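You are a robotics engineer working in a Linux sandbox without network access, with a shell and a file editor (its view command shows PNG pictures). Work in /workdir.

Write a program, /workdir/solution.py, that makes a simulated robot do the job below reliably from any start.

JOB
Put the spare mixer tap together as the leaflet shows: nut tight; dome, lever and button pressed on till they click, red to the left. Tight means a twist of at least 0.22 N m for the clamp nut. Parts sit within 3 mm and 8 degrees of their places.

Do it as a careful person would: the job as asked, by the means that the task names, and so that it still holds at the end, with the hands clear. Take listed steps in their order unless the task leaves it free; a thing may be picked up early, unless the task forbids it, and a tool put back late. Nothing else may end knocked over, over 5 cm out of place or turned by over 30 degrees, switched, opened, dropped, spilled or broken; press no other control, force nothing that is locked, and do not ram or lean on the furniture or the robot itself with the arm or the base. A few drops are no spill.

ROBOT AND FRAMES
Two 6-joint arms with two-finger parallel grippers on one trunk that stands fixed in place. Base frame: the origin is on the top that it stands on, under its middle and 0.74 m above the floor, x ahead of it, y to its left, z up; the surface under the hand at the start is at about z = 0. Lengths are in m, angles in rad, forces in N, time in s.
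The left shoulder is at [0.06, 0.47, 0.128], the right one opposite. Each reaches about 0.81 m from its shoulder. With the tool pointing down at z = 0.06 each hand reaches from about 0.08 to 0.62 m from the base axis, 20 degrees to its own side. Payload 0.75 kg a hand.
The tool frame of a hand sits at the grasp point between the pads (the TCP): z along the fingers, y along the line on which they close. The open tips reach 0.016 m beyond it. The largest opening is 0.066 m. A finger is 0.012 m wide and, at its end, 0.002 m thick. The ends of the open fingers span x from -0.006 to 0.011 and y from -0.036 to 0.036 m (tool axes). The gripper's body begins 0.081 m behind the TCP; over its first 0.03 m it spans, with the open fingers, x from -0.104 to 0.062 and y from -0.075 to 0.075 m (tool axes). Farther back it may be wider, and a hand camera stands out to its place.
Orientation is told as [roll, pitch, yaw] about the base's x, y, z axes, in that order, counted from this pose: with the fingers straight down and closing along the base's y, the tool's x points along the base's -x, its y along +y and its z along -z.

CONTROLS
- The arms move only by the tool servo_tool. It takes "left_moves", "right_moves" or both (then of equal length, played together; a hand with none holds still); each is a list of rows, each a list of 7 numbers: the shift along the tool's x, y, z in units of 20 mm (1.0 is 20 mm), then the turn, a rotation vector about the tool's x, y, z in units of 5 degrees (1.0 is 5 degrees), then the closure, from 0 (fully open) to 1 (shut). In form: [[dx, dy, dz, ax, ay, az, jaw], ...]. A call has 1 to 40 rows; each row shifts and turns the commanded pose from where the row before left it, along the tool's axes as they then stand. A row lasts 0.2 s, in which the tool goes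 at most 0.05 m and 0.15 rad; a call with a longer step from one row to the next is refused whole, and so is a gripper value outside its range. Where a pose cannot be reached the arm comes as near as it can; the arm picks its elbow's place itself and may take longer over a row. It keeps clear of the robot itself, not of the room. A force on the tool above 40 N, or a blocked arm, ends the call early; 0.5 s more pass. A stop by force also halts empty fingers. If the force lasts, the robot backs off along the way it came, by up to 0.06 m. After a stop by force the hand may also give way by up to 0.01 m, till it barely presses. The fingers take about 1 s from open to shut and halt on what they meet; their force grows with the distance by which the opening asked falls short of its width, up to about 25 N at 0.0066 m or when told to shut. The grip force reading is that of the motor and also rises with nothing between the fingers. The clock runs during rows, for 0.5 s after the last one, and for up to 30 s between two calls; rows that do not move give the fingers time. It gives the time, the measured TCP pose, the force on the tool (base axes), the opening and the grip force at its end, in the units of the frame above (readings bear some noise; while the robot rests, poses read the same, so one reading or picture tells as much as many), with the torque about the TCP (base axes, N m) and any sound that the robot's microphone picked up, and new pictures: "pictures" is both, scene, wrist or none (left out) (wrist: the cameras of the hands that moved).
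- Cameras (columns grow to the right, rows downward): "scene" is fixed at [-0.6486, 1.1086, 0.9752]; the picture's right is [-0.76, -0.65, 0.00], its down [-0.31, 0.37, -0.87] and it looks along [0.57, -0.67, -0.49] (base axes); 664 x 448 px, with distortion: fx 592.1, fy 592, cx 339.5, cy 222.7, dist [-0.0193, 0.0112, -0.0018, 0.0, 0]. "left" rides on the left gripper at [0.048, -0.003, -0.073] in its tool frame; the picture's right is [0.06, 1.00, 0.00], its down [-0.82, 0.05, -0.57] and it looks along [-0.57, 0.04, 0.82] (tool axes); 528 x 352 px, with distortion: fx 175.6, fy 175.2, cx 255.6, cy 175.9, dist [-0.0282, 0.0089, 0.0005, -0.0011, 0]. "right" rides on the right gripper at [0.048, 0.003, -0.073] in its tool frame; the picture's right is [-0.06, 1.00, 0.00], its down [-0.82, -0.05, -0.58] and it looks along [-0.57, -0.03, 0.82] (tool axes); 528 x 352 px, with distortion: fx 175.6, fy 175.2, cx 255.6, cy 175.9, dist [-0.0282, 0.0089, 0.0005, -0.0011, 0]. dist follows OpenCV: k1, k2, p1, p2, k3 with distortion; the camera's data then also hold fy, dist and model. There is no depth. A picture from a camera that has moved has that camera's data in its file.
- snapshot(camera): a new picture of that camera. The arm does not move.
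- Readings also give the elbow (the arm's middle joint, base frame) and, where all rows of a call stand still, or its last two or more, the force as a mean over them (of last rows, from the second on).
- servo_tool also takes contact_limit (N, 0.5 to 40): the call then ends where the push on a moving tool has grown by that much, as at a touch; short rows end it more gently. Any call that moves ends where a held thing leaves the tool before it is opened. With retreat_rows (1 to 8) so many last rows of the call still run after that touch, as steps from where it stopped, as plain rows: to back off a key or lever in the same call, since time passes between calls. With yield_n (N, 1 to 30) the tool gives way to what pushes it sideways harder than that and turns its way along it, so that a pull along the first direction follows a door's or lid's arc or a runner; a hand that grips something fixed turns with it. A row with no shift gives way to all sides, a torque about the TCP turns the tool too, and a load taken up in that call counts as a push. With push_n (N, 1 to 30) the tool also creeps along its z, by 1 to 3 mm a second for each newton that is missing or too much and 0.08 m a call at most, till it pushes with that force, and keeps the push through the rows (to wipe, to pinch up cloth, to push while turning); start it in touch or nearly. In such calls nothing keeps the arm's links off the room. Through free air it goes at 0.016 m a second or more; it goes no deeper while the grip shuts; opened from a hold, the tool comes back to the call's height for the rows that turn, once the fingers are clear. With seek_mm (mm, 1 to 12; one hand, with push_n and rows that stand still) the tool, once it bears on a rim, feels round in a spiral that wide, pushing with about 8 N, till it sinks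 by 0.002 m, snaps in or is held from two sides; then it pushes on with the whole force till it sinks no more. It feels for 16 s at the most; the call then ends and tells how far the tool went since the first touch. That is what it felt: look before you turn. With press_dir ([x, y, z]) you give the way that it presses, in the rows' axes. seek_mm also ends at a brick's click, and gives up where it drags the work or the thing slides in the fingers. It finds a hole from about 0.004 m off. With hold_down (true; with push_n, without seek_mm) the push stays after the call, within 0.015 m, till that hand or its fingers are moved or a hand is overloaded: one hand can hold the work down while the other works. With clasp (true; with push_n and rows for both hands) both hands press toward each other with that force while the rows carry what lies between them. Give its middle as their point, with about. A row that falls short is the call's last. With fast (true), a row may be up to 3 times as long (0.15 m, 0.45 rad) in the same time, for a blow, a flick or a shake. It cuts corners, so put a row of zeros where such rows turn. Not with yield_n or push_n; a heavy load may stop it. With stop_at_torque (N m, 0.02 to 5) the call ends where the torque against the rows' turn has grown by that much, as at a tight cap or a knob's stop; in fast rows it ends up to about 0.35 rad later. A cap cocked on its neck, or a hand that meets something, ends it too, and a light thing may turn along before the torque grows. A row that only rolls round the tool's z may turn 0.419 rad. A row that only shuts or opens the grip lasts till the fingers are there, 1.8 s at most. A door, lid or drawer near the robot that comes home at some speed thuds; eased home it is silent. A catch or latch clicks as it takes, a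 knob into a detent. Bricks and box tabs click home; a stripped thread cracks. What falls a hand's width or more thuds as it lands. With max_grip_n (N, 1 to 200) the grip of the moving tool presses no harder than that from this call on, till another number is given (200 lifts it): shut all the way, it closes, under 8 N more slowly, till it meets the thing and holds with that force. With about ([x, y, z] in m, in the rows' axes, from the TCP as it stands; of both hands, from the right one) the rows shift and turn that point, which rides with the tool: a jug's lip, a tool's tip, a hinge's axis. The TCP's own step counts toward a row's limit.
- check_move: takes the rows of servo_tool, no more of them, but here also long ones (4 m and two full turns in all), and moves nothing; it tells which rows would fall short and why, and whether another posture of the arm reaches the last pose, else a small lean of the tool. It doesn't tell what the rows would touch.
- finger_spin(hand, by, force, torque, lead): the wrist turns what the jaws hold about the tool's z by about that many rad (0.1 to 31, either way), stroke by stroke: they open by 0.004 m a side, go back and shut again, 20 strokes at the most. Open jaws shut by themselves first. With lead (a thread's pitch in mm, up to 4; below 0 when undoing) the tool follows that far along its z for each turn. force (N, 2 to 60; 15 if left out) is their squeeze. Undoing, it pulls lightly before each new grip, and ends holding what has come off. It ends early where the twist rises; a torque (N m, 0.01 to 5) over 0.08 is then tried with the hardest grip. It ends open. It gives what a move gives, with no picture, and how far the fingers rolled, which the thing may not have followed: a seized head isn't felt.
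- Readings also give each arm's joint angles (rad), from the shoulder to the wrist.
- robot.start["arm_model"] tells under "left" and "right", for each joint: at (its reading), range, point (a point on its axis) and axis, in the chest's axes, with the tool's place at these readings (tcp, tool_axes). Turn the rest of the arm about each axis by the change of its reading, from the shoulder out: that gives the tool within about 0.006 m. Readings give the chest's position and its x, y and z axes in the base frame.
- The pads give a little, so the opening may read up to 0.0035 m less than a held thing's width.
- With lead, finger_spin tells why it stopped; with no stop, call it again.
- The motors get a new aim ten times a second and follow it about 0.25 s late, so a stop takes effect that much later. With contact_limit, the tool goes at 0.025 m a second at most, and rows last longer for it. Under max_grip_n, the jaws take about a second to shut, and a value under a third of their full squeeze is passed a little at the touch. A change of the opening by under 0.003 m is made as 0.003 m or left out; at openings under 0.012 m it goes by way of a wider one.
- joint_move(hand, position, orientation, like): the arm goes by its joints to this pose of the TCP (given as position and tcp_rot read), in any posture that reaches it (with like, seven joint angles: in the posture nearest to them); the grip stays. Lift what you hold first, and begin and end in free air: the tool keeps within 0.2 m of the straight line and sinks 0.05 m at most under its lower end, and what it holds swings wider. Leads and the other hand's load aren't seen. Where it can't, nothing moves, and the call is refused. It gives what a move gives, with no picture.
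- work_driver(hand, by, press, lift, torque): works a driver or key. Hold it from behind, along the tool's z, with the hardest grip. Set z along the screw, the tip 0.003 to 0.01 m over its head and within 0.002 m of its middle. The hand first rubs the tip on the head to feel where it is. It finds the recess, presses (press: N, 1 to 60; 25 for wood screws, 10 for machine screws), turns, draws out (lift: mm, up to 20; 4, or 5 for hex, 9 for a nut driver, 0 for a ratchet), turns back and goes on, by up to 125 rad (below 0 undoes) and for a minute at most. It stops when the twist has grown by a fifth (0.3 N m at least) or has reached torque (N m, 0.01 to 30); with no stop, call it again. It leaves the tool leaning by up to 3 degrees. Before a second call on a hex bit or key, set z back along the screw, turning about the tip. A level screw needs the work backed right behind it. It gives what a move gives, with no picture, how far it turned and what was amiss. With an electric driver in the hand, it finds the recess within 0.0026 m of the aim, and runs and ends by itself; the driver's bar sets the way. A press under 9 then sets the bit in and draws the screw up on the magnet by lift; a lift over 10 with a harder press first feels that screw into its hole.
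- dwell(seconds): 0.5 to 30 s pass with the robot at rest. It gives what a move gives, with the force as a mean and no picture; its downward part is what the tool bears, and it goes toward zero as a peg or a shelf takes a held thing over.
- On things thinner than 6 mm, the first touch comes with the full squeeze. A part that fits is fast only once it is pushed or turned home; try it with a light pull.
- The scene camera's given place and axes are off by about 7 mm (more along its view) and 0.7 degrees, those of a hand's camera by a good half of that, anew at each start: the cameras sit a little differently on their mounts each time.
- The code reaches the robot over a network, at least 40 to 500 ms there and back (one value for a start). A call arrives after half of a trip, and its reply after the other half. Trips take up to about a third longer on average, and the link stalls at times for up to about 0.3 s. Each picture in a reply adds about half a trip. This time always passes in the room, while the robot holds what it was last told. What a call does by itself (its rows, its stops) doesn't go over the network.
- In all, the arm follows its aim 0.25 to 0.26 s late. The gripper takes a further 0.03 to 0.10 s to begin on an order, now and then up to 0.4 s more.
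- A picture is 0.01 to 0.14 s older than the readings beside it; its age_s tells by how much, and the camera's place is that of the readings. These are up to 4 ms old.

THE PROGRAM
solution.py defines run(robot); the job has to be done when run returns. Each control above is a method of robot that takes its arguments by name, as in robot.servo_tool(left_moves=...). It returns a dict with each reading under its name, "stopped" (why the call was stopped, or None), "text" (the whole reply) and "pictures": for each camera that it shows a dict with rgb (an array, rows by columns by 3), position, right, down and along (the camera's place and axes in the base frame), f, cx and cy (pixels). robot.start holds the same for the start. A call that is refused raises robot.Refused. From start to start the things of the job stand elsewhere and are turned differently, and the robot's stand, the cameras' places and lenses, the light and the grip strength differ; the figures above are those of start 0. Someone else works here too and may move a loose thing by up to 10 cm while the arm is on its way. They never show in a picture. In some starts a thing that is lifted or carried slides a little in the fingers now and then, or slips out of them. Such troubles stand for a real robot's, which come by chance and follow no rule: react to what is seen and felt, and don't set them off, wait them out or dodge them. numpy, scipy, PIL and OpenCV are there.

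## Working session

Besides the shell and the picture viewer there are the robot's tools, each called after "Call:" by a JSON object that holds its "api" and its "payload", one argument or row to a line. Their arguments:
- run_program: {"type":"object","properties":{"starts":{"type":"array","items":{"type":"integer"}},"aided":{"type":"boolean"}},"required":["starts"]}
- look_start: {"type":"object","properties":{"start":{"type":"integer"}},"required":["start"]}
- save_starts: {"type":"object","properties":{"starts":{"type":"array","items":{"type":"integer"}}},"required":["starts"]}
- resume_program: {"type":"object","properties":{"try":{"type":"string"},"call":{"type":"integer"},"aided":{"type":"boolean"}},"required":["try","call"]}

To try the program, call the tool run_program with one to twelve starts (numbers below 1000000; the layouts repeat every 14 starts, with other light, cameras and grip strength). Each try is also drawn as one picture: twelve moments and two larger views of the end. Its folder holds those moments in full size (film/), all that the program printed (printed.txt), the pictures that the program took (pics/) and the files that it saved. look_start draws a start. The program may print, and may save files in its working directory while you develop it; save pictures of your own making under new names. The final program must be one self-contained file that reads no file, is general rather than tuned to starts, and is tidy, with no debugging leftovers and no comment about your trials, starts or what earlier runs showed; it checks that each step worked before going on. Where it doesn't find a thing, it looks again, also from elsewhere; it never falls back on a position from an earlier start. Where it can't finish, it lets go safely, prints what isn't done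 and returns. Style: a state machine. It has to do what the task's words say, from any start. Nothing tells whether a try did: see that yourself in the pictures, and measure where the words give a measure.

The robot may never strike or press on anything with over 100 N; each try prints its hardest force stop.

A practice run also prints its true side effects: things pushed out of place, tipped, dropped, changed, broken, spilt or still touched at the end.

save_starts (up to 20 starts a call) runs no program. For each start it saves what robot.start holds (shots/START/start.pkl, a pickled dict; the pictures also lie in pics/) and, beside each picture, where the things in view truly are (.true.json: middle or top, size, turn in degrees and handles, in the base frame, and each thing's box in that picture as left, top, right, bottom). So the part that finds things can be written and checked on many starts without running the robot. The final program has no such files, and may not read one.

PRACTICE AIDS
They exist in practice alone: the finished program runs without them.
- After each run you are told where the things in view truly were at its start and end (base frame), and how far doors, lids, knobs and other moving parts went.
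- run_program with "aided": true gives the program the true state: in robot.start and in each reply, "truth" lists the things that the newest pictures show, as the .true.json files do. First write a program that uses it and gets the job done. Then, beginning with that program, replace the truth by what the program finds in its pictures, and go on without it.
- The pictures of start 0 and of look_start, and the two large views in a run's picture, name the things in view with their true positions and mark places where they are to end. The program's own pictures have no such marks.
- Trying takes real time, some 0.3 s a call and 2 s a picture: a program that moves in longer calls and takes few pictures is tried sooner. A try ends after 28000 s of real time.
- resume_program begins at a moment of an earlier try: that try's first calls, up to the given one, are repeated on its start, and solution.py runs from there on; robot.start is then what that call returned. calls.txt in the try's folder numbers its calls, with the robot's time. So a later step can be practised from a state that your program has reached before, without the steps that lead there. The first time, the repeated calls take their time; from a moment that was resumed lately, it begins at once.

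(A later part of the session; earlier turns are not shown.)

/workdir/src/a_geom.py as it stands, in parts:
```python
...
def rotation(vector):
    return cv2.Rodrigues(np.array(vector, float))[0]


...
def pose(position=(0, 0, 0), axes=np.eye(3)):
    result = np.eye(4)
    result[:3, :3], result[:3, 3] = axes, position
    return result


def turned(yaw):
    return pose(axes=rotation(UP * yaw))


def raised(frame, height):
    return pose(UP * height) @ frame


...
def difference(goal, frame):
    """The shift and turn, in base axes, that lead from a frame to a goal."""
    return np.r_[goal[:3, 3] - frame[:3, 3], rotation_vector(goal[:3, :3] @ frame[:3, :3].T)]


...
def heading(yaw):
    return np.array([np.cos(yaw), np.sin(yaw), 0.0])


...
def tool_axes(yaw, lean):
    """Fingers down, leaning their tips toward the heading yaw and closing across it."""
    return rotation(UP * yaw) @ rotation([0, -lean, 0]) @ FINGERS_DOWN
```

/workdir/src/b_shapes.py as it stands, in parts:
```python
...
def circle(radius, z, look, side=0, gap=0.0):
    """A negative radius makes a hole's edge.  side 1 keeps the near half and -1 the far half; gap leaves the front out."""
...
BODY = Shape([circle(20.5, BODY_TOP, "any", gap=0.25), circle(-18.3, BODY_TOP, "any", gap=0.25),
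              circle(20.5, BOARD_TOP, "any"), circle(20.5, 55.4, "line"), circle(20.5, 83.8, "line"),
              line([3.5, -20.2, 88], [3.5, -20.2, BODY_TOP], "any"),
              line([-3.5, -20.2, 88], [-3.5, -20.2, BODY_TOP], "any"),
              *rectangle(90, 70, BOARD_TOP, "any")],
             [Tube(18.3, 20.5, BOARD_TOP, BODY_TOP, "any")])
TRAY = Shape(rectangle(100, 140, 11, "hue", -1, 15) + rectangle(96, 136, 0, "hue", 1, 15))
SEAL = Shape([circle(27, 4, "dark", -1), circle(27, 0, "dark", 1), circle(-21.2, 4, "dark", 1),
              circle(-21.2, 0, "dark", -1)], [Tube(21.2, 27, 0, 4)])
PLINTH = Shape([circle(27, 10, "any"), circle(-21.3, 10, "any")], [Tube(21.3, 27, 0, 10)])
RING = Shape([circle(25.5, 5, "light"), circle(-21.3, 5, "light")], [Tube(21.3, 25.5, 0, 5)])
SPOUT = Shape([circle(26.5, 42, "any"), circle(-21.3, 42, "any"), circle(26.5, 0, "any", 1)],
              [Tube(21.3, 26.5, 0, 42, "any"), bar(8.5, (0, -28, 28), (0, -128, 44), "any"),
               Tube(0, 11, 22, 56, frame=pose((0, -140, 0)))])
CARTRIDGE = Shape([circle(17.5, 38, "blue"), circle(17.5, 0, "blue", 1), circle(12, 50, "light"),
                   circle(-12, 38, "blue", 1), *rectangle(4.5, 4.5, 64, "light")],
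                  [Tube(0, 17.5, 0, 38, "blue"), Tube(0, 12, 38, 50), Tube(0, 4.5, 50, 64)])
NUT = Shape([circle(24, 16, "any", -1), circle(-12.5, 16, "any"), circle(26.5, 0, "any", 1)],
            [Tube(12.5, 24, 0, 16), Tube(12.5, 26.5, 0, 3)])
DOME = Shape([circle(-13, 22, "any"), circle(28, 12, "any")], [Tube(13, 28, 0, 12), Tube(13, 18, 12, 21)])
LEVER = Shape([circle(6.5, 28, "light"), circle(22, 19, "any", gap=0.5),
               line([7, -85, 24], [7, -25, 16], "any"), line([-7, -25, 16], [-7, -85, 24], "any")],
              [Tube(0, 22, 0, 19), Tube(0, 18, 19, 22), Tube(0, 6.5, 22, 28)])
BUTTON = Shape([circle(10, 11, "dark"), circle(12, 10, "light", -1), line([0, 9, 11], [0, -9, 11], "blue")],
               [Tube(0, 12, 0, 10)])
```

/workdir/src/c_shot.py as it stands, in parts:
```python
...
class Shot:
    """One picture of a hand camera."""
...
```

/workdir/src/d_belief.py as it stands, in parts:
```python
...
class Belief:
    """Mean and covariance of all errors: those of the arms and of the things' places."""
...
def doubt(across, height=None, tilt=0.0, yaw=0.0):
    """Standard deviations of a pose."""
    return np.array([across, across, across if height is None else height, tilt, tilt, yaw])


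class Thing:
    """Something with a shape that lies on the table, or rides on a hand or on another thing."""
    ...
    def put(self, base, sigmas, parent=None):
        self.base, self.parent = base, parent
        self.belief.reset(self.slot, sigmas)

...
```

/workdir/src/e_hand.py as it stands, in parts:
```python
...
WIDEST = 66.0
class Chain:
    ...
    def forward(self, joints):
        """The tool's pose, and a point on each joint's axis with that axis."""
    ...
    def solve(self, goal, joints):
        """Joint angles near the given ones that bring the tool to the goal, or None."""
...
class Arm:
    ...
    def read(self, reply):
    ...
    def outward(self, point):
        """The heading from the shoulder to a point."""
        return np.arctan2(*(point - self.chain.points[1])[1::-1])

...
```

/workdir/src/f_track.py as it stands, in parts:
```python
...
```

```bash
    def posture(self, goal):
        """As joints_for, from any posture."""
        outward, yaw = self.outward(goal[:3, 3]), np.arctan2(-goal[0, 1], goal[1, 1])
        seed = np.array([-self.sign * outward, 0.1, 1.6, 0, 1.4, self.sign * wrap(yaw - outward)])
        return self.joints_for(goal, seed)


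EOF
cat > f_track.py <<'EOF'
# ---------------------------------------------------------------- following outlines

class Outline:
    """A thing's edges as a picture should show them, and how they move when the thing does."""

    def __init__(self, thing, shot, others):
        camera, frame = shot.hand.camera(), thing.pose()
        to_camera = inverse(camera) @ frame
        points, tangents, looks, number = thing.shape.outline(inverse(to_camera)[:3, 3])
        self.possible = len(points)
        near = placed(to_camera, points)
        spots = shot.pixels(near)
        seen = shot.shows(spots) & (near[:, 2] > 25)
        for other in others:
            if other is not thing and other.known and other.shape.tubes and seen.any():
                to_other = inverse(other.pose())
                inside, eye = placed(to_other @ frame, points), placed(to_other, camera[:3, 3])
                for tube in other.shape.tubes:
                    seen &= ~tube.hides(inside, eye, 0.5 if other.parent is not thing.parent else -0.2)
        self.points, self.spots, self.looks, self.number = points[seen], spots[seen], looks[seen], number[seen]
        slopes = np.stack([shot.pixels(near[seen] + 0.01 * axis) - self.spots for axis in to_camera[:3, :3].T], 1) / 0.01
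        self.inward = unit(np.einsum("nk,nki->ni", tangents[seen], slopes))[:, ::-1] * [1, -1]
        pull = np.einsum("nki,ni->nk", slopes, self.inward)
        self.motion = np.c_[pull, np.cross(self.points, pull)]
        self.jacobian = np.linalg.solve(twist_map(frame), thing.jacobian() - shot.hand.camera_jacobian())


def normal_equations(motion, offsets, weights, number):
    """Least squares in which each edge may lie a little to one side as a whole."""
    information, pull = motion.T @ (motion * weights[:, None]), motion.T @ (weights * offsets)
    for edge in np.unique(number):
        w = weights * (number == edge)
        common, total = motion.T @ w, w.sum() + 1 / 0.25 ** 2
        information -= np.outer(common, common) / total
        pull -= common * (w @ offsets) / total
    return information, pull


def track(thing, shot, others, least=0.45):
    """Fits a thing's outline to a picture.  Returns the share of it that was found, or None if it is out of view.

    The belief takes the fit over only if that share is at least the given one."""
    belief = thing.belief
    prior = belief.mean.copy()
    for turn, width in enumerate((1.8, 1.3, 1.0)):
        outline = Outline(thing, shot, others)
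        if len(outline.spots) < 14:
            belief.mean = prior
            return None
        motion, jacobian = outline.motion, outline.jacobian
        covariance = jacobian @ belief.cov @ jacobian.T
        spread = np.sqrt(np.maximum(((motion @ covariance) * motion).sum(1), 0)).max() if turn == 0 else 0
        profiles = shot.profiles(outline.spots, outline.inward, outline.looks, int(min(3 * spread + 4, 45)))
        step = best_guess(profiles, motion, covariance) if spread > 0.7 else np.zeros(6)
        offsets, strength = nearest_peaks(profiles, motion @ step, width)
        drift = jacobian @ (prior - belief.mean)
        for _ in range(3):
            found = strength ** 2 / (strength ** 2 + 5.0 ** 2) / (1 + ((offsets - motion @ step) / (0.55 * width)) ** 2) ** 2
            information, pull = normal_equations(motion, offsets, found / 0.45 ** 2, outline.number)
            change = belief.gain(jacobian, information) @ (pull - information @ drift)
            step = drift + jacobian @ change
        belief.mean = prior + change
    share = np.mean((strength > 3) & (np.abs(offsets - motion @ step) < 0.8))
    if share >= least:
        belief.narrow(jacobian, information)
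    else:
        belief.mean = prior
    return share


def calibrate(shot):
    """Finds how the camera sits on its hand from the outline of the open fingers."""
    hand, belief = shot.hand, shot.hand.belief
    edges = [line(a, b, "dark") for corners in finger_corners(hand.opening) for a, b in zip(corners, corners[1:])]
    points, tangents = np.vstack([e.points for e in edges]), np.vstack([e.tangents for e in edges])
    shade = np.log(np.minimum(shot.image.max(2), 110) + 10)

    def project():
        to_camera = inverse(hand.mount())
        spots = shot.pixels(placed(to_camera, points))
        slopes = np.stack([shot.pixels(placed(to_camera, points + 0.01 * axis)) - spots for axis in np.eye(3)], 1) / 0.01
        return spots, slopes, unit(np.einsum("nk,nki->ni", tangents, slopes))[:, ::-1] * [1, -1]

    prior = belief.mean.copy()
    shift = belief.mean[hand.mounting][:3]
    for span in (14, 3):
        spots, slopes, inward = project()
        grid = np.stack(np.meshgrid(*[np.linspace(-span, span, 17)] * 3), -1).reshape(-1, 3)
        moved = spots - np.einsum("gk,nki->gni", grid, slopes)
        contrast = np.clip(sample(shade, moved - 2 * inward) - sample(shade, moved + 2 * inward), 0, 0.7)
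        shift += grid[contrast.mean(1).argmax()]
    jacobian = np.eye(Belief.SIZE)[hand.mounting]
    for width in (2.0, 1.2, 1.0):
        spots, slopes, inward = project()
        pull = -np.einsum("nki,ni->nk", slopes, inward)
        motion = np.c_[pull, np.cross(points - hand.mount()[:3, 3], pull)]
        offsets, strength = nearest_peaks(shot.profiles(spots, inward, ["dark"] * len(spots), 4), 0 * spots[:, 0], width)
        weights = (strength > 5) / (1 + (offsets / (0.55 * width)) ** 2) ** 2 / 0.6 ** 2
        information = motion.T @ (motion * weights[:, None])
        surprise = motion.T @ (weights * offsets) - information @ jacobian @ (prior - belief.mean)
        belief.mean = prior + belief.gain(jacobian, information) @ surprise
    belief.narrow(jacobian, information)
    return np.mean(np.abs(offsets) < 0.8)


EOF
cd /workdir; cat > build.sh <<'EOF'
#!/bin/bash
# build.sh [extra files]: sol.py = library, solution.py = library + extras
cat /workdir/src/*.py > /workdir/sol.py
cat /workdir/sol.py "$@" > /workdir/solution.py
EOF
chmod +x build.sh; ./build.sh
cat > t1.py <<'EOF'
import sys,pickle,time
from sol import *
from mont import mont
np.set_printoptions(precision=2,suppress=True,linewidth=200)
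SH={'tap body':BODY,'base seal':SEAL,'chrome plinth':PLINTH,'bearing ring':RING,'swivel spout':SPOUT,'tap cartridge':CARTRIDGE,'clamp nut':NUT,'chrome dome':DOME,'tap lever':LEVER,'index button':BUTTON,'green tray':TRAY,'yellow tray':TRAY}
OFF={'swivel spout':62.5,'tap lever':32.5,'tap cartridge':1.5}
def truth_pose(t):
    return pose((t['centre'][0]*1e3,t['centre'][1]*1e3,t['foot_top_z'][0]*1e3))@turned(np.radians(t['yaw']))@pose((0,OFF.get(t['name'],0),0))
def draw(shot,things,k=2):
    im=cv2.resize(shot.rgb[...,::-1],None,fx=k,fy=k,interpolation=cv2.INTER_CUBIC)
    for t in things:
        for u in Outline(t,shot,things).spots: cv2.circle(im,(int((u[0]+.5)*k*16),int((u[1]+.5)*k*16)),12,(255,0,255),-1,cv2.LINE_AA,4)
    return im
if __name__=='__main__':
    L=pickle.load(open(sys.argv[1]+'/log.pkl','rb')); st=L[0][2]
    B=Belief(); arms={s:Arm(st,s,B) for s in ('left','right')}; things=[]
    order=['green tray','yellow tray','tap body']
    for t in sorted(st['truth'],key=lambda t:order.index(t['name']) if t['name'] in order else 9):
        if t['name'] in SH and 'yaw' in t:
            th=Thing(B,t['name'],SH[t['name']]); th.put(truth_pose(t),doubt(.4 if t['name'] not in OFF else 1,.1,.001,.006)); things.append(th)
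    for s in arms: print(s,calibrate(Shot(arms[s],st['pictures'][s])),B.mean[arms[s].mounting]*[1,1,1,1e3,1e3,1e3])
    ims={}; acc={}
    for i,(n,k,r,note) in enumerate(L):
        for s in arms: arms[s].read(r)
        for s,p in (r.get('pictures') or {}).items():
            if s=='scene': continue
            t0=time.time(); shot=Shot(arms[s],p); out=[]; c0=arms[s].camera()
            for t in things:
                d=np.linalg.norm(t.pose()[:3,3]-c0[:3,3])
                if d>(450 if t.name in order else 260): continue
                q=track(t,shot,things,.45 if t.name.split()[-1] in('tray','body','seal','ring') else .6)
                if q is not None: out.append(f'{t.name.split()[-1]} {q:.2f}')
            print(i,s[0],difference(arms[s].camera(),c0)*[1,1,1,57,57,57],' '.join(out),f'{time.time()-t0:.2f}s')
            cv2.imwrite(f'v/t_{i}{s[0]}.png',draw(shot,things,3))
            for t in things:
                o=Outline(t,shot,things)
                if len(o.spots)>10 and np.linalg.norm(t.pose()[:3,3]-c0[:3,3])<260:
                    off,g=nearest_peaks(shot.profiles(o.spots,o.inward,o.looks,6),0*o.spots[:,0],2.5)
                    for e in np.unique(o.number):
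                        m=(o.number==e)&(g>4); P=o.points[m]
                        acc.setdefault((t.name,e),[]).append(np.c_[(o.motion[m,:2]*unit(P[:,:2])).sum(1),o.motion[m,2],off[m]])
    for (n,e),v in acc.items():
        v=np.vstack(v); x=np.zeros(2)
        if len(v)<5: continue
        for sc in (3,2,1,1,.6,.6):
            r=v[:,2]-v[:,:2]@x; w=1/(1+(r/sc)**2); H=v[:,:2].T@(v[:,:2]*w[:,None])+np.eye(2)*.05; x=np.linalg.solve(H,v[:,:2].T@(w*v[:,2]))
        print(n,e,len(v),'dr,dz',x,'+-',np.sqrt(np.diag(np.linalg.inv(H)))*.5,'med',np.median(np.abs(r)).round(2))
EOF
python3 t1.py runs/004_start0
```

```text
left 0.9861111111111112 [ 3.12  1.12  3.35 -1.01  0.38 -1.06]
right 0.9583333333333334 [ 2.68 -0.5  -1.16  0.42 -2.02  3.07]
0 r [ 3.81 -5.84  7.6   0.92  3.09 -0.72] tray 1.00 body 0.81 0.06s
0 l [ 1.65  7.7   2.38  0.71  0.75 -0.07] tray 0.91 body 0.73 0.05s
3 l [ 0.82 -2.44 -0.1   0.45  0.57 -0.33] tray 0.97 body 0.71 0.05s
7 l [ 0.19 -0.09  0.37  0.04 -0.   -0.08] tray 0.95 body 0.72 0.03s
11 l [ 0.14 -0.22 -0.03 -0.   -0.    0.02] tray 0.98 body 0.70 0.03s
15 l [ 0.23  0.02 -0.14 -0.01  0.01 -0.01] tray 1.00 body 0.71 0.04s
19 l [-0.13  0.09 -0.11 -0.01  0.    0.01] tray 0.98 body 0.71 0.03s
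23 l [-0.13 -0.03  0.09  0.01  0.05 -0.02] tray 0.97 body 0.72 0.03s
27 l [-0.14  0.18 -0.3  -0.12 -0.03  0.02] tray 0.93 body 0.67 0.04s
31 l [ 0.4   0.14  0.26  0.04  0.08 -0.07] tray 0.97 body 0.64 0.04s
35 l [ 0.   -0.2  -0.08  0.01 -0.02  0.03] tray 1.00 body 0.69 0.03s
39 l [ 0.02  0.11 -0.13 -0.01  0.    0.02] tray 1.00 body 0.69 0.03s
43 l [-0.08 -0.13  0.08 -0.04 -0.   -0.04] tray 0.99 body 0.65 0.03s
47 l [ 0.13  0.04 -0.05  0.03 -0.    0.01] tray 0.94 body 0.72 0.04s
51 l [ 0.14 -0.04  0.06 -0.01  0.02  0.02] tray 0.97 body 0.69 0.03s
55 l [ 0.11 -0.09  0.23  0.08  0.03  0.02] tray 0.95 body 0.66 0.03s
59 l [-0.03  0.23  0.06  0.04  0.02 -0.02] tray 0.98 body 0.72 0.04s
64 l [ 1.23 -0.31  0.62  0.3   0.14  0.02] tray 0.86 body 0.72 0.05s
67 l [ 0.07 -1.13 -0.64 -0.04 -0.03 -0.08] tray 0.87 tray 1.00 body 0.63 ring 0.65 0.09s
70 l [ 0.04  0.96 -1.26  0.04  0.23 -0.11] tray 0.95 body 0.73 0.05s
73 l [ 1.58  0.78 -0.01  0.05  0.23 -0.  ] tray 0.85 body 0.69 0.06s
76 l [-0.02  0.01 -0.91 -0.1  -0.1  -0.34] tray 0.83 tray 0.91 body 0.70 ring 0.68 0.06s
79 l [-1.46  0.16 -0.11 -0.22  0.21 -0.26] tray 0.91 body 0.73 0.05s
83 l [ 1.4  -1.83  0.48  0.11  0.33  0.16] tray 1.00 seal 0.39 ring 0.63 spout 0.46 ring 0.62 0.07s
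86 l [ 0.37 -1.01  0.01  0.04  0.1   0.05] tray 0.88 ring 0.51 spout 0.45 ring 0.67 0.06s
89 l [ 0.28 -1.03  0.43  0.11  0.15 -0.14] tray 1.00 spout 0.61 ring 0.49 0.07s
92 l [ 0.52 -1.4   1.39  0.27  0.05  0.12] tray 0.95 body 0.69 ring 0.40 spout 0.61 ring 0.56 0.07s
95 l [ 0.32 -1.71 -0.55  0.03  0.06 -0.06] tray 0.89 body 0.77 seal 0.63 ring 0.68 spout 0.52 ring 0.77 0.08s
98 l [ 0.54 -1.29 -0.48 -0.31 -0.02  0.28] tray 0.84 seal 0.42 button 1.00 0.05s
101 l [ 0.15 -1.05 -0.47  0.25 -0.03 -0.13] tray 0.98 body 0.85 ring 0.77 0.05s
105 r [-2.46  0.02 -3.5   0.53  0.21 -0.37] tray 0.86 body 0.73 0.05s
109 r [ 0.25 -0.07  0.06  0.04 -0.06  0.02] tray 0.83 body 0.73 0.03s
113 r [ 0.33 -0.08 -0.08 -0.03  0.02 -0.01] tray 0.85 body 0.76 0.04s
117 r [-0.1  -0.08 -0.37  0.01 -0.01 -0.  ] tray 0.80 body 0.77 0.03s
121 r [-0.38 -0.09 -0.03  0.02  0.04 -0.06] tray 0.80 body 0.72 0.03s
125 r [ 0.24  0.18 -0.    0.09 -0.03 -0.  ] tray 0.80 body 0.75 0.03s
129 r [-0.22 -0.11 -0.02  0.02  0.01 -0.01] tray 0.90 body 0.73 0.03s
133 r [-0.03 -0.13 -0.22  0.01 -0.   -0.02] tray 0.91 body 0.76 0.03s
137 r [0.06 0.2  0.17 0.01 0.01 0.01] tray 0.92 body 0.73 0.04s
141 r [-0.08 -0.36 -0.31  0.04  0.02 -0.03] tray 0.82 body 0.75 0.04s
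145 r [ 0.09  0.13 -0.1   0.03 -0.05 -0.04] tray 0.88 body 0.77 0.03s
149 r [-0.07 -0.1  -0.14 -0.   -0.03  0.02] tray 0.94 body 0.75 0.03s
153 r [-0.19 -0.04 -0.12  0.04  0.03  0.02] tray 0.90 body 0.78 0.03s
157 r [ 0.18  0.05 -0.02  0.04 -0.02  0.01] tray 0.87 body 0.75 0.03s
161 r [-0.11 -0.32 -0.38 -0.01  0.01 -0.03] tray 0.89 body 0.75 0.03s
166 r [-0.31  0.33  0.87  0.12 -0.05  0.05] tray 0.85 tray 1.00 body 0.69 0.06s
169 r [ 1.28 -0.28 -0.47  0.22  0.25  0.26] tray 0.84 body 0.74 0.04s
172 r [-0.84 -0.28 -1.11 -0.15  0.21  0.04] tray 0.83 body 0.70 0.04s
175 r [-0.79  0.44 -0.17  0.12 -0.07 -0.12] tray 0.90 tray 0.94 body 0.70 0.05s
178 r [ 0.75 -1.57 -1.19  0.33  0.17 -0.04] tray 0.78 body 0.71 0.05s
181 r [-1.17  0.27 -0.17  0.04  0.18  0.28] tray 0.77 body 0.74 0.05s
185 r [ 0.56  1.24  0.67  0.03 -0.06 -0.3 ] tray 0.95 plinth 0.44 nut 0.58 dome 0.36 lever 0.77 0.06s
188 r [ 0.02  1.54 -0.4  -0.43  0.53 -0.42] tray 0.97 body 0.56 nut 0.75 dome 0.69 lever 0.57 0.06s
191 r [ 0.69  0.29  1.29  0.05 -0.   -0.16] tray 0.96 cartridge 0.64 dome 0.62 0.05s
194 r [-0.02 -0.26 -1.38  0.1  -0.03 -0.01] tray 0.91 cartridge 0.83 dome 0.68 0.04s
197 r [ 0.53  0.6   0.48 -0.45  0.04 -0.05] tray 1.00 body 0.66 cartridge 0.77 nut 0.86 dome 0.51 lever 0.33 0.07s
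200 r [-0.66  0.93 -0.79 -0.06 -0.07 -0.19] tray 0.97 cartridge 0.63 nut 0.78 dome 0.33 lever 0.27 0.06s
203 r [-0.39 -1.12 -0.33 -0.19  0.28  0.14] tray 0.95 body 0.75 plinth 0.74 cartridge 0.58 nut 0.90 dome 0.46 lever 0.37 0.09s
206 r [-0.54  0.24  0.55 -0.13 -0.03  0.08] tray 0.91 body 0.87 0.04s
tap body 0 1301 dr,dz [-0.45 -0.69] +- [0.02 0.03] med 1.08
tap body 1 1217 dr,dz [0.09 0.12] +- [0.01 0.02] med 0.37
tap body 2 645 dr,dz [0.19 0.97] +- [0.03 0.08] med 0.2
tap body 3 519 dr,dz [ 0.06 -0.01] +- [0.03 0.08] med 0.17
tap body 4 529 dr,dz [ 0.08 -0.06] +- [0.03 0.06] med 0.18
tap body 5 138 dr,dz [0.33 0.  ] +- [0.07 2.24] med 0.25
tap body 6 130 dr,dz [0.18 0.  ] +- [0.08 2.24] med 0.36
tap body 7 363 dr,dz [-0.22  0.57] +- [0.07 0.13] med 0.21
tap body 8 602 dr,dz [-0.48  0.64] +- [0.04 0.07] med 0.19
tap body 9 771 dr,dz [-0.01  0.04] +- [0.07 0.09] med 0.22
tap body 11 923 dr,dz [ 0.41 -0.  ] +- [0.02 2.24] med 0.34
tap body 12 923 dr,dz [ 0.44 -0.  ] +- [0.02 2.24] med 0.4
tap body 10 430 dr,dz [-0.35 -0.25] +- [0.05 0.08] med 0.21
bearing ring 0 426 dr,dz [ 0.97 -0.24] +- [0.03 0.05] med 0.22
bearing ring 1 353 dr,dz [-0.13 -0.04] +- [0.03 0.05] med 0.14
green tray 0 61 dr,dz [-0.03  0.07] +- [0.19 0.25] med 0.21
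green tray 1 89 dr,dz [-0.1   0.14] +- [0.12 0.15] med 0.15
green tray 2 24 dr,dz [ 0.23 -0.11] +- [0.28 0.24] med 0.24
green tray 3 32 dr,dz [ 0.19 -0.51] +- [0.16 0.17] med 0.27
base seal 0 66 dr,dz [ 1.06 -0.95] +- [0.06 0.18] med 0.34
base seal 2 23 dr,dz [0.42 0.47] +- [0.13 0.17] med 0.33
base seal 3 45 dr,dz [-1.55  2.95] +- [0.1  0.22] med 0.3
swivel spout 0 174 dr,dz [-0.38 -0.53] +- [0.04 0.08] med 0.7
swivel spout 1 140 dr,dz [-0.14 -1.17] +- [0.04 0.08] med 0.51
swivel spout 2 56 dr,dz [-0.37 -0.61] +- [0.12 0.23] med 0.68
swivel spout 4 53 dr,dz [-0.57  0.  ] +- [0.07 2.24] med 0.54
swivel spout 5 58 dr,dz [-3.32 -0.79] +- [0.78 0.17] med 1.28
swivel spout 6 65 dr,dz [ 1.01 -0.18] +- [0.6  0.15] med 1.03
swivel spout 3 41 dr,dz [-0.4 -0. ] +- [0.06 2.24] med 0.58
base seal 1 14 dr,dz [1.9  0.79] +- [0.26 0.42] med 0.49
green tray 6 18 dr,dz [1.15 0.4 ] +- [0.88 1.62] med 0.29
green tray 7 11 dr,dz [ 0.29 -0.29] +- [0.37 2.18] med 0.12
index button 0 20 dr,dz [-0.05  0.11] +- [0.07 0.32] med 0.05
index button 1 12 dr,dz [-0.04  0.63] +- [0.2  0.73] med 0.09
index button 2 6 dr,dz [-0.  0.] +- [2.24 2.24] med 0.06
yellow tray 0 46 dr,dz [ 1.32 -1.13] +- [0.18 0.19] med 0.32
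yellow tray 1 108 dr,dz [-0.53  0.35] +- [0.14 0.16] med 0.29
yellow tray 2 93 dr,dz [-0.09  0.05] +- [0.15 0.17] med 0.28
yellow tray 3 55 dr,dz [ 0.02 -0.13] +- [0.06 0.12] med 0.11
chrome plinth 0 90 dr,dz [0.8  0.33] +- [0.07 0.14] med 0.85
chrome plinth 1 64 dr,dz [-0.04  0.39] +- [0.08 0.15] med 0.5
clamp nut 0 113 dr,dz [-0.03  0.96] +- [0.09 0.18] med 0.63
clamp nut 1 105 dr,dz [-0.23 -0.1 ] +- [0.06 0.11] med 0.33
clamp nut 2 86 dr,dz [0.57 0.48] +- [0.1  0.17] med 0.35
chrome dome 0 106 dr,dz [-0.37  0.47] +- [0.06 0.11] med 0.34
chrome dome 1 231 dr,dz [0.03 1.5 ] +- [0.05 0.09] med 0.65
tap lever 2 67 dr,dz [-4.05  0.07] +- [0.41 0.1 ] med 0.67
tap lever 3 33 dr,dz [-1.21 -0.81] +- [0.77 0.28] med 0.66
tap cartridge 0 119 dr,dz [ 0.01 -0.98] +- [0.04 0.08] med 0.34
tap cartridge 1 64 dr,dz [-0.59  1.16] +- [0.1 0.2] med 0.32
tap cartridge 8 72 dr,dz [-0.33  0.  ] +- [0.05 2.24] med 0.23
tap lever 0 69 dr,dz [-0.74  0.99] +- [0.1  0.14] med 2.49
tap lever 1 96 dr,dz [-0.38 -0.15] +- [0.07 0.13] med 1.23
tap cartridge 2 89 dr,dz [-0.02 -0.1 ] +- [0.05 0.08] med 0.35
tap cartridge 3 48 dr,dz [-0.16 -0.88] +- [0.09 0.15] med 0.26
tap cartridge 4 15 dr,dz [-0.29  0.9 ] +- [0.14 0.15] med 0.56
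tap cartridge 5 15 dr,dz [0.05 0.63] +- [0.15 0.18] med 0.19
tap cartridge 6 13 dr,dz [-0.1   0.69] +- [0.12 0.13] med 0.11
tap cartridge 7 15 dr,dz [-0.26 -0.07] +- [0.14 0.2 ] med 0.31
tap cartridge 9 60 dr,dz [-0.26  0.  ] +- [0.05 2.24] med 0.27
```

```bash
cd /workdir; df -h . | tail -1
cat > src/e_move.py <<'EOF'
class Trouble(Exception):
    """A step did not go as planned."""


class Hand(Arm):
    """Moves an arm in true places, making up for the friction in its joints."""

    PLAY = np.array([2.5, 19, 10, 2.5, 4.5, 3.2]) / 1000

    def __init__(self, robot, side, belief):
        super().__init__(robot.start, side, belief)
        self.robot = robot
        self.command, self.jaw = self.reading, 0.0
        self.lead, self.play = np.array([0, -0.006, -0.001, 0, 0, 0]), self.PLAY.copy()
        self.sense = np.zeros(6)
        self.heard = ""

    def call(self, control, **arguments):
        reply = getattr(self.robot, control)(**arguments)
        self.read(reply)
        self.heard += reply["text"]
        if "now the measured" in reply["text"]:
            self.command = self.reading
        return reply

    def shot(self):
        return Shot(self, self.call("snapshot", camera=self.side)["pictures"][self.side])

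    def send(self, commands, **options):
        """Plays commanded poses as rows.  Tells whether they all ran."""
        rows, ends, last = [], [], self.command
        for command in commands:
            step = difference(command, last)
            count = int(max(np.linalg.norm(step[:3]) / 45, np.linalg.norm(step[3:]) / 0.14)) + 1
            for _ in range(count):
                back = last[:3, :3].T / count
                rows.append([*map(float, back @ step[:3] / 20), *map(float, np.degrees(back @ step[3:]) / 5), self.jaw])
                last = pose(last[:3, 3] + step[:3] / count, rotation(step[3:] / count) @ last[:3, :3])
                ends.append(last)
        for first in range(0, len(rows), 40):
            self.command = ends[first:first + 40][-1]
            if self.call("servo_tool", **{self.side + "_moves": rows[first:first + 40]}, **options)["stopped"]:
                return False
        return True

    def path(self, start, end, pace):
        """Joint angles along a straight line, in steps of about pace that start and end gently."""
        first, last = self.chain.forward(start)[0][:3, 3], self.chain.forward(end)[0][:3, 3]
        count = int(1.3 * max(np.linalg.norm(last - first) / pace, np.abs(end - start).max() / 0.13)) + 1
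        shares = np.arange(1, count + 1) / count
        path = []
        for share in (shares + 0.5 - 0.5 * np.cos(np.pi * shares)) / 2:
            between = start + share * (end - start)
            joints = self.chain.solve(pose(first + share * (last - first), self.chain.forward(between)[0][:3, :3]), between)
            path.append(between if joints is None or joints[2] < 0.35 else joints)
        return path

    def move(self, *goals, pace=30.0, free=True):
        """Takes the tool through true poses.  free says that it touches nothing, so that its lag can be learnt."""
        path = [self.joints]
        for goal in goals:
            end = self.posture(goal)
            if end is None:
                raise Trouble(f"a pose is out of the {self.side} hand's reach")
            path += self.path(path[-1], end, pace)
        former, turning, commands = self.sense, self.joints, []
        for before, joints in zip(path, path[1:]):
            turning = np.where((joints - before) * self.sense >= 0, np.where((joints - turning) * self.sense > 0, joints, turning), turning)
            reverses = np.abs(joints - turning) > 0.0004
            self.sense = np.where(reverses, np.sign(joints - turning), self.sense)
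            turning = np.where(reverses, joints, turning)
            if not commands and (self.sense != former).any():
                commands.append(before + self.lead + 0.8 * self.sense * self.play)
            commands.append(joints + self.lead + self.sense * self.play)
        ran = self.send([self.chain.forward(command)[0] for command in commands])
        if ran and free:
            lag = np.clip(self.sense * (path[-1] - self.joints), -0.02, 0.02)
            share = np.where(self.sense == former, 0.0, 0.4) * (np.abs(path[-1] - path[0]).max() < 0.15)
            self.play = np.clip(self.play + share * lag, 0.4 * self.PLAY, 1.8 * self.PLAY)
            self.lead = self.lead + (0.8 - share) * lag * self.sense
        return ran

    def grip(self, opening, force=200):
        self.jaw = float(np.clip(1 - opening / WIDEST, 0, 1))
        self.send([self.command], max_grip_n=force)


EOF
cat > dev.py <<'EOF'
# ---- dev harness
import pickle,time,os,traceback
np.set_printoptions(precision=2,suppress=True,linewidth=220)
SH={'tap body':BODY,'base seal':SEAL,'chrome plinth':PLINTH,'bearing ring':RING,'swivel spout':SPOUT,'tap cartridge':CARTRIDGE,'clamp nut':NUT,'chrome dome':DOME,'tap lever':LEVER,'index button':BUTTON,'green tray':TRAY,'yellow tray':TRAY}
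OFF={'swivel spout':62.5,'tap lever':32.5,'tap cartridge':1.5}
def truth_pose(t):
    return pose((t['centre'][0]*1e3,t['centre'][1]*1e3,t['foot_top_z'][0]*1e3))@turned(np.radians(t['yaw']))@pose((0,OFF.get(t['name'],0),0))
def extra(r): return [l for l in r['text'].split('\n') if not l.startswith(('time_s','left_','right_','chest','stops so far'))and 'joints allow' not in l and l.strip()]
class Log:
    def __init__(s,robot):
        s._r=robot; s.start=robot.start; s.Refused=robot.Refused; s.log=[('start',{},s.pack(robot.start),None)]; s.note=None; s.last=robot.start
    def pack(s,r):
        r=dict(r); r['pictures']={c:{**p,'rgb':cv2.imencode('.png',p['rgb'])[1]} for c,p in (r.get('pictures') or {}).items() if c!='scene'}; return r
    def __getattr__(s,n):
        f=getattr(s._r,n)
        def g(**k):
            r=f(**k); s.log.append((n,k,s.pack(r),s.note)); s.last=r
            if extra(r): print('   >>',len(s.log)-1,n,extra(r))
            return r
        return g
    def save(s): pickle.dump(s.log,open('log.pkl','wb'))
def load_log(run):
    L=pickle.load(open(run+'/log.pkl','rb'))
    for e in L:
        for p in (e[2].get('pictures') or {}).values():
            if p['rgb'].ndim<3: p['rgb']=cv2.imdecode(p['rgb'],1)
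    return L
def draw(shot,things,k=2):
    im=cv2.resize(shot.rgb[...,::-1],None,fx=k,fy=k,interpolation=cv2.INTER_CUBIC)
    for t in things:
        if t.known:
            for u in Outline(t,shot,things).spots: cv2.circle(im,(int((u[0]+.5)*k*16),int((u[1]+.5)*k*16)),6*k,(255,0,255),-1,cv2.LINE_AA,4)
    return im
def truth_things(B,truth,sig=.4):
    order=['green tray','yellow tray','tap body']; things=[]
    for t in sorted(truth,key=lambda t:order.index(t['name']) if t['name'] in order else 9):
        if t['name'] in SH and 'yaw' in t:
            th=Thing(B,t['name'],SH[t['name']]); th.put(truth_pose(t),doubt(sig if t['name'] not in OFF else 1,.1,.001,.006)); things.append(th)
    return things
DEG=np.array([1,1,1,57.3,57.3,57.3])
EOF
cat > x1.py <<'EOF'
def run(robot):
    robot=Log(robot)
    try: run2(robot)
    finally: robot.save()
def run2(robot):
    B=Belief(); H={s:Hand(robot,s,B) for s in ('left','right')}; things=truth_things(B,robot.start['truth']); T={t.name:t for t in things}
    def look(h,shot=None):
        shot=shot or h.shot()
        return [track(t,shot,things) for t in things if t.name in('green tray','yellow tray','tap body')]
    for s,h in H.items():
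        shot=Shot(h,robot.start['pictures'][s]); calibrate(shot); look(h,shot)
    def go(h,g,**k):
        h.move(g,**k); print(len(robot.log)-1,h.side[0],'err',difference(h.pose(),g)*DEG,'sense',h.sense.astype(int),'lead',h.lead*1e3,'play',h.play*1e3)
    park={'left':pose((230,300,230),tool_axes(-.6,0)),'right':pose((230,-300,230),tool_axes(.6,0))}
    go(H['right'],park['right'])
    for s,names in (('left',['base seal','bearing ring','swivel spout','index button']),('right',['chrome plinth','clamp nut','chrome dome','tap cartridge','tap lever'])):
        h=H[s]
        for n in names:
            c=T[n].pose()[:3,3]; top=T[n].shape.tubes and max(t.top for t in T[n].shape.tubes if t.frame[1,3]==0)
            for k,(dy,lean) in enumerate(((-2.4,.35),(-1.2,0.),(0,-.3),(0,.4),(1.2,.2),(2.4,0.))):
                yaw=h.outward(c)+dy
                g=pose((c[0],c[1],max(c[2]+top+35,92)),tool_axes(yaw,lean)); g[:3,3]-=heading(yaw)*(25*lean)
                if h.posture(g) is None: print('no',n,k); continue
                if k==0: go(h,raised(g,40))
                go(h,g); print('  look',look(h))
        # fine moves over the body
        c=T['tap body'].pose()[:3,3]; R=tool_axes(h.outward(c),.35); rng=np.random.default_rng(1)
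        go(h,pose((c[0],c[1]+h.sign*100,180),R))
        for rep in range(3):
            for z in (175,150,140,135,135,135):
                go(h,pose((c[0],c[1],z),R)@pose(np.r_[rng.normal(size=2)*.7,0]),pace=30 if z>145 else 4)
            print('  look',look(h))
        go(h,pose((c[0],c[1],180),R)); go(h,park[s])
EOF
./build.sh dev.py x1.py; python3 -c "import solution"
```

```text
/dev/vda        252G  1.8G   80G   3% /
```

Call:
{"api": "run_program", "payload": {
  "starts": [0],
  "aided": true
}}

```text
start 0: the program crashed; ended at 12 s after 4 calls; force stops 0; side effects: none; picture: runs/007_start0/film.png
truly, at the start (base frame, m): tap body middle [0.352, -0.004, 0.054], turned -153.0 degrees; base seal middle [0.241, 0.176, 0.014], turned -89.0 degrees; chrome plinth middle [0.249, -0.229, 0.009], turned -91.0 degrees; bearing ring middle [0.329, 0.177, 0.015], turned -89.0 degrees; swivel spout middle [0.36, 0.266, 0.033], turned -89.0 degrees; bearing ring middle [0.417, 0.179, 0.015], turned -89.0 degrees; tap cartridge middle [0.422, -0.32, 0.036], turned -91.0 degrees; clamp nut middle [0.337, -0.23, 0.012], turned -91.0 degrees; chrome dome middle [0.425, -0.232, 0.015], turned -91.0 degrees; tap lever middle [0.288, -0.318, 0.018], turned -91.0 degrees; index button middle [0.2, 0.373, 0.006], turned -87.0 degrees; green tray middle [0.328, 0.221, 0.013], turned -89.0 degrees; yellow tray middle [0.336, -0.274, 0.006], turned -91.0 degrees; tap leaflet middle [0.607, 0.014, 0.133], turned -90.0 degrees
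truly, at the end (base frame, m): tap body middle [0.352, -0.004, 0.054], turned -153.0 degrees; base seal middle [0.241, 0.176, 0.014], turned -89.0 degrees; chrome plinth middle [0.249, -0.229, 0.009], turned -91.0 degrees; bearing ring middle [0.329, 0.177, 0.015], turned -89.0 degrees; swivel spout middle [0.36, 0.266, 0.033], turned -89.0 degrees; bearing ring middle [0.417, 0.179, 0.015], turned -89.0 degrees; tap cartridge middle [0.422, -0.32, 0.036], turned -91.0 degrees; clamp nut middle [0.337, -0.23, 0.012], turned -91.0 degrees; chrome dome middle [0.425, -0.232, 0.015], turned -91.0 degrees; tap lever middle [0.288, -0.318, 0.018], turned -91.0 degrees; index button middle [0.2, 0.373, 0.006], turned -87.0 degrees; green tray middle [0.328, 0.221, 0.013], turned -89.0 degrees; yellow tray middle [0.336, -0.274, 0.006], turned -91.0 degrees; yellow tea towel middle [0.288, -0.587, 0.028], its own corners [[0.285, -0.63, 0.001], [0.256, -0.708, 0.001], [0.338, -0.592, 0.001], [0.334, -0.453, 0.001]], 19% lying open; tap leaflet middle [0.607, 0.014, 0.133], turned -90.0 degrees
1 r err [-2.04 -2.07  2.65  0.64 -0.41 -0.09] sense [-1 -1  1 -1  1 -1] lead [ 1.89  8.5  -5.22 -2.28  0.    0.5 ] play [ 2.5 19.  10.   2.5  4.5  3.2]
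2 l err [ 0.9   0.63  1.57  0.02 -0.2   0.21] sense [-1 -1  1  1 -1 -1] lead [ 1.43 -3.19  0.26  1.93 -1.57 -2.29] play [ 2.5 19.  10.   2.5  4.5  3.2]
3 l err [-0.47 -0.64  1.27 -0.17  0.05 -0.33] sense [ 1  1  1  1 -1 -1] lead [ 0.83 -2.61  2.26  0.99 -4.05  1.27] play [ 1.91 19.58 10.    2.5   4.5   3.2 ]
   >> 4 snapshot ['taken']
Traceback (most recent call last):
  File "solution.py", line 788, in run
    try: run2(robot)
         ~~~~^^^^^^^
  File "solution.py", line 810, in run2
    go(h,g); print('  look',look(h))
                            ~~~~^^^
  File "solution.py", line 793, in look
    shot=shot or h.shot()
                 ~~~~~~^^
  File "solution.py", line 580, in shot
    return Shot(self, self.call("snapshot", camera=self.side)["pictures"][self.side])
                      ~~~~~~~~~^^^^^^^^^^^^^^^^^^^^^^^^^^^^^^
  File "solution.py", line 573, in call
    self.read(reply)
    ~~~~~~~~~^^^^^^^
  File "solution.py", line 490, in read
    axes = Rotation.from_euler("xyz", reply[self.side + "_tcp_rot"]).as_matrix() @ FINGERS_DOWN
                                      ~~~~~^^^^^^^^^^^^^^^^^^^^^^^^
KeyError: 'left_tcp_rot'
```

```bash
cd /workdir; python3 - <<'EOF'
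import re
s=open('src/e_move.py').read()
s=s.replace('''        return Shot(self, self.call("snapshot", camera=self.side)["pictures"][self.side])''','''        still = {self.side + "_moves": [[0] * 6 + [self.jaw]]}
        return Shot(self, self.call("servo_tool", pictures="wrist", **still)["pictures"][self.side])''')
open('src/e_move.py','w').write(s)
EOF
./build.sh dev.py x1.py
```

```text
(no output)
```

Call:
{"api": "run_program", "payload": {
  "starts": [0],
  "aided": true
}}

```text
start 0: the program ran to its end; ended at 383 s after 173 calls; force stops 0; side effects: none; picture: runs/008_start0/film.png
truly, at the start (base frame, m): tap body middle [0.352, -0.004, 0.054], turned -153.0 degrees; base seal middle [0.241, 0.176, 0.014], turned -89.0 degrees; chrome plinth middle [0.249, -0.229, 0.009], turned -91.0 degrees; bearing ring middle [0.329, 0.177, 0.015], turned -89.0 degrees; swivel spout middle [0.36, 0.266, 0.033], turned -89.0 degrees; bearing ring middle [0.417, 0.179, 0.015], turned -89.0 degrees; tap cartridge middle [0.422, -0.32, 0.036], turned -91.0 degrees; clamp nut middle [0.337, -0.23, 0.012], turned -91.0 degrees; chrome dome middle [0.425, -0.232, 0.015], turned -91.0 degrees; tap lever middle [0.288, -0.318, 0.018], turned -91.0 degrees; index button middle [0.2, 0.373, 0.006], turned -87.0 degrees; green tray middle [0.328, 0.221, 0.013], turned -89.0 degrees; yellow tray middle [0.336, -0.274, 0.006], turned -91.0 degrees; tap leaflet middle [0.607, 0.014, 0.133], turned -90.0 degrees
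truly, at the end (base frame, m): tap body middle [0.352, -0.004, 0.054], turned -153.0 degrees; base seal middle [0.241, 0.176, 0.014], turned -89.0 degrees; chrome plinth middle [0.249, -0.229, 0.009], turned -91.0 degrees; bearing ring middle [0.329, 0.177, 0.015], turned -89.0 degrees; swivel spout middle [0.36, 0.266, 0.033], turned -89.0 degrees; tap cartridge middle [0.422, -0.32, 0.036], turned -91.0 degrees; clamp nut middle [0.337, -0.23, 0.012], turned -91.0 degrees; chrome dome middle [0.425, -0.232, 0.015], turned -91.0 degrees; tap lever middle [0.288, -0.318, 0.018], turned -91.0 degrees; yellow tray middle [0.336, -0.274, 0.006], turned -91.0 degrees; green tray middle [0.328, 0.221, 0.013], turned -89.0 degrees; yellow tea towel middle [0.288, -0.587, 0.028], its own corners [[0.285, -0.63, 0.001], [0.256, -0.708, 0.001], [0.338, -0.592, 0.001], [0.334, -0.453, 0.001]], 19% lying open
loat64(0.8), None, np.float64(0.7305699481865285)]
158 r err [-1.08  0.72 -1.56 -0.03  0.26  0.06] sense [ 1 -1 -1 -1  1  1] lead [  1.14 -10.57  -3.84   1.2    1.17   1.71] play [ 3.12 18.5   7.09  3.61  3.57  3.14]
159 r err [-0.36  0.44  1.85  0.18 -0.33 -0.28] sense [ 1  1  1 -1 -1  1] lead [-1.22 -8.95 -4.69  6.37  2.72 -5.56] play [ 3.12 20.12  6.24  3.61  2.02  3.14]
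160 r err [ 0.08  0.62  1.07 -0.17  0.    0.35] sense [-1  1  1  1 -1 -1] lead [ -1.32 -11.56   2.8    6.12  -4.2   -3.05] play [ 3.22 20.12  6.24  3.36  2.02  1.28]
161 r err [ 1.19 -0.74  0.86 -0.06 -0.01  0.03] sense [-1  1  1 -1 -1  1] lead [  0.84 -11.56   5.2    5.93  -7.2   -1.67] play [ 3.22 20.12  6.24  3.55  2.02  2.66]
162 r err [-1.21  0.22 -0.45  0.02  0.05 -0.02] sense [ 1 -1  1 -1 -1  1] lead [  0.04 -11.04   2.27   5.76  -5.41  -3.58] play [ 2.42 19.6   6.24  3.55  2.02  2.66]
163 r err [-0.28  0.08 -0.44  0.12 -0.    0.03] sense [ 1 -1  1 -1 -1  1] lead [ -0.03 -10.02  -0.94   4.74  -1.7   -3.11] play [ 2.42 19.6   6.24  3.55  2.02  2.66]
  look [np.float64(0.7619047619047619), None, np.float64(0.6958762886597938)]
165 r err [-0.92  1.13 -1.74  0.07  0.04  0.32] sense [-1  1 -1  1  1 -1] lead [ -0.57 -10.57  -2.68   3.61   0.96  -1.28] play [ 2.96 19.04  7.98  2.43  4.68  1.28]
166 r err [ 0.74  0.21  1.37 -0.08 -0.07  0.21] sense [ 1 -1  1 -1 -1  1] lead [ -0.17 -11.31   0.27   3.66  -1.39   0.73] play [ 3.35 19.79 10.93  2.38  7.03  3.29]
167 r err [-0.34 -0.65 -1.05  0.02 -0.09  0.1 ] sense [ 1  1  1 -1 -1  1] lead [ -0.2  -10.11  -6.83   4.14   4.33   2.15] play [ 3.35 20.99 10.93  2.38  7.03  3.29]
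168 r err [ 0.27  0.22  0.31  0.02  0.03 -0.12] sense [-1  1  1  1 -1 -1] lead [ -0.12 -10.91  -4.72   4.18   3.05   1.37] play [ 3.27 20.99 10.93  2.42  7.03  4.07]
169 r err [ 1.05 -0.96  2.43  0.12 -0.03 -0.1 ] sense [ 1  1 -1 -1  1  1] lead [ 1.04 -7.95 -4.04  3.7   1.69  1.97] play [ 4.43 20.99 10.25  2.9   5.67  4.68]
170 r err [-1.25  0.15 -1.82  0.06 -0.    0.15] sense [ 1  1  1 -1 -1 -1] lead [-0.36 -6.74 -7.59  2.96  5.05  2.4 ] play [ 4.43 20.99  6.7   2.9   2.31  4.25]
  look [np.float64(0.8709677419354839), None, np.float64(0.694300518134715)]
172 r err [ 1.03 -0.74  1.94 -0.09 -0.04  0.03] sense [-1 -1 -1 -1  1 -1] lead [ 1.47 -6.71 -2.82  3.29 -0.36  4.95] play [ 4.43 20.99  6.7   2.9   2.31  4.25]
173 r err [-1.19  0.81  4.74  1.49 -0.91 -0.14] sense [-1 -1  1  1  1 -1] lead [ 1.76  9.29 -6.39 -1.88  9.64  3.63] play [ 4.43 20.99  6.7   2.9   2.31  4.25]
```

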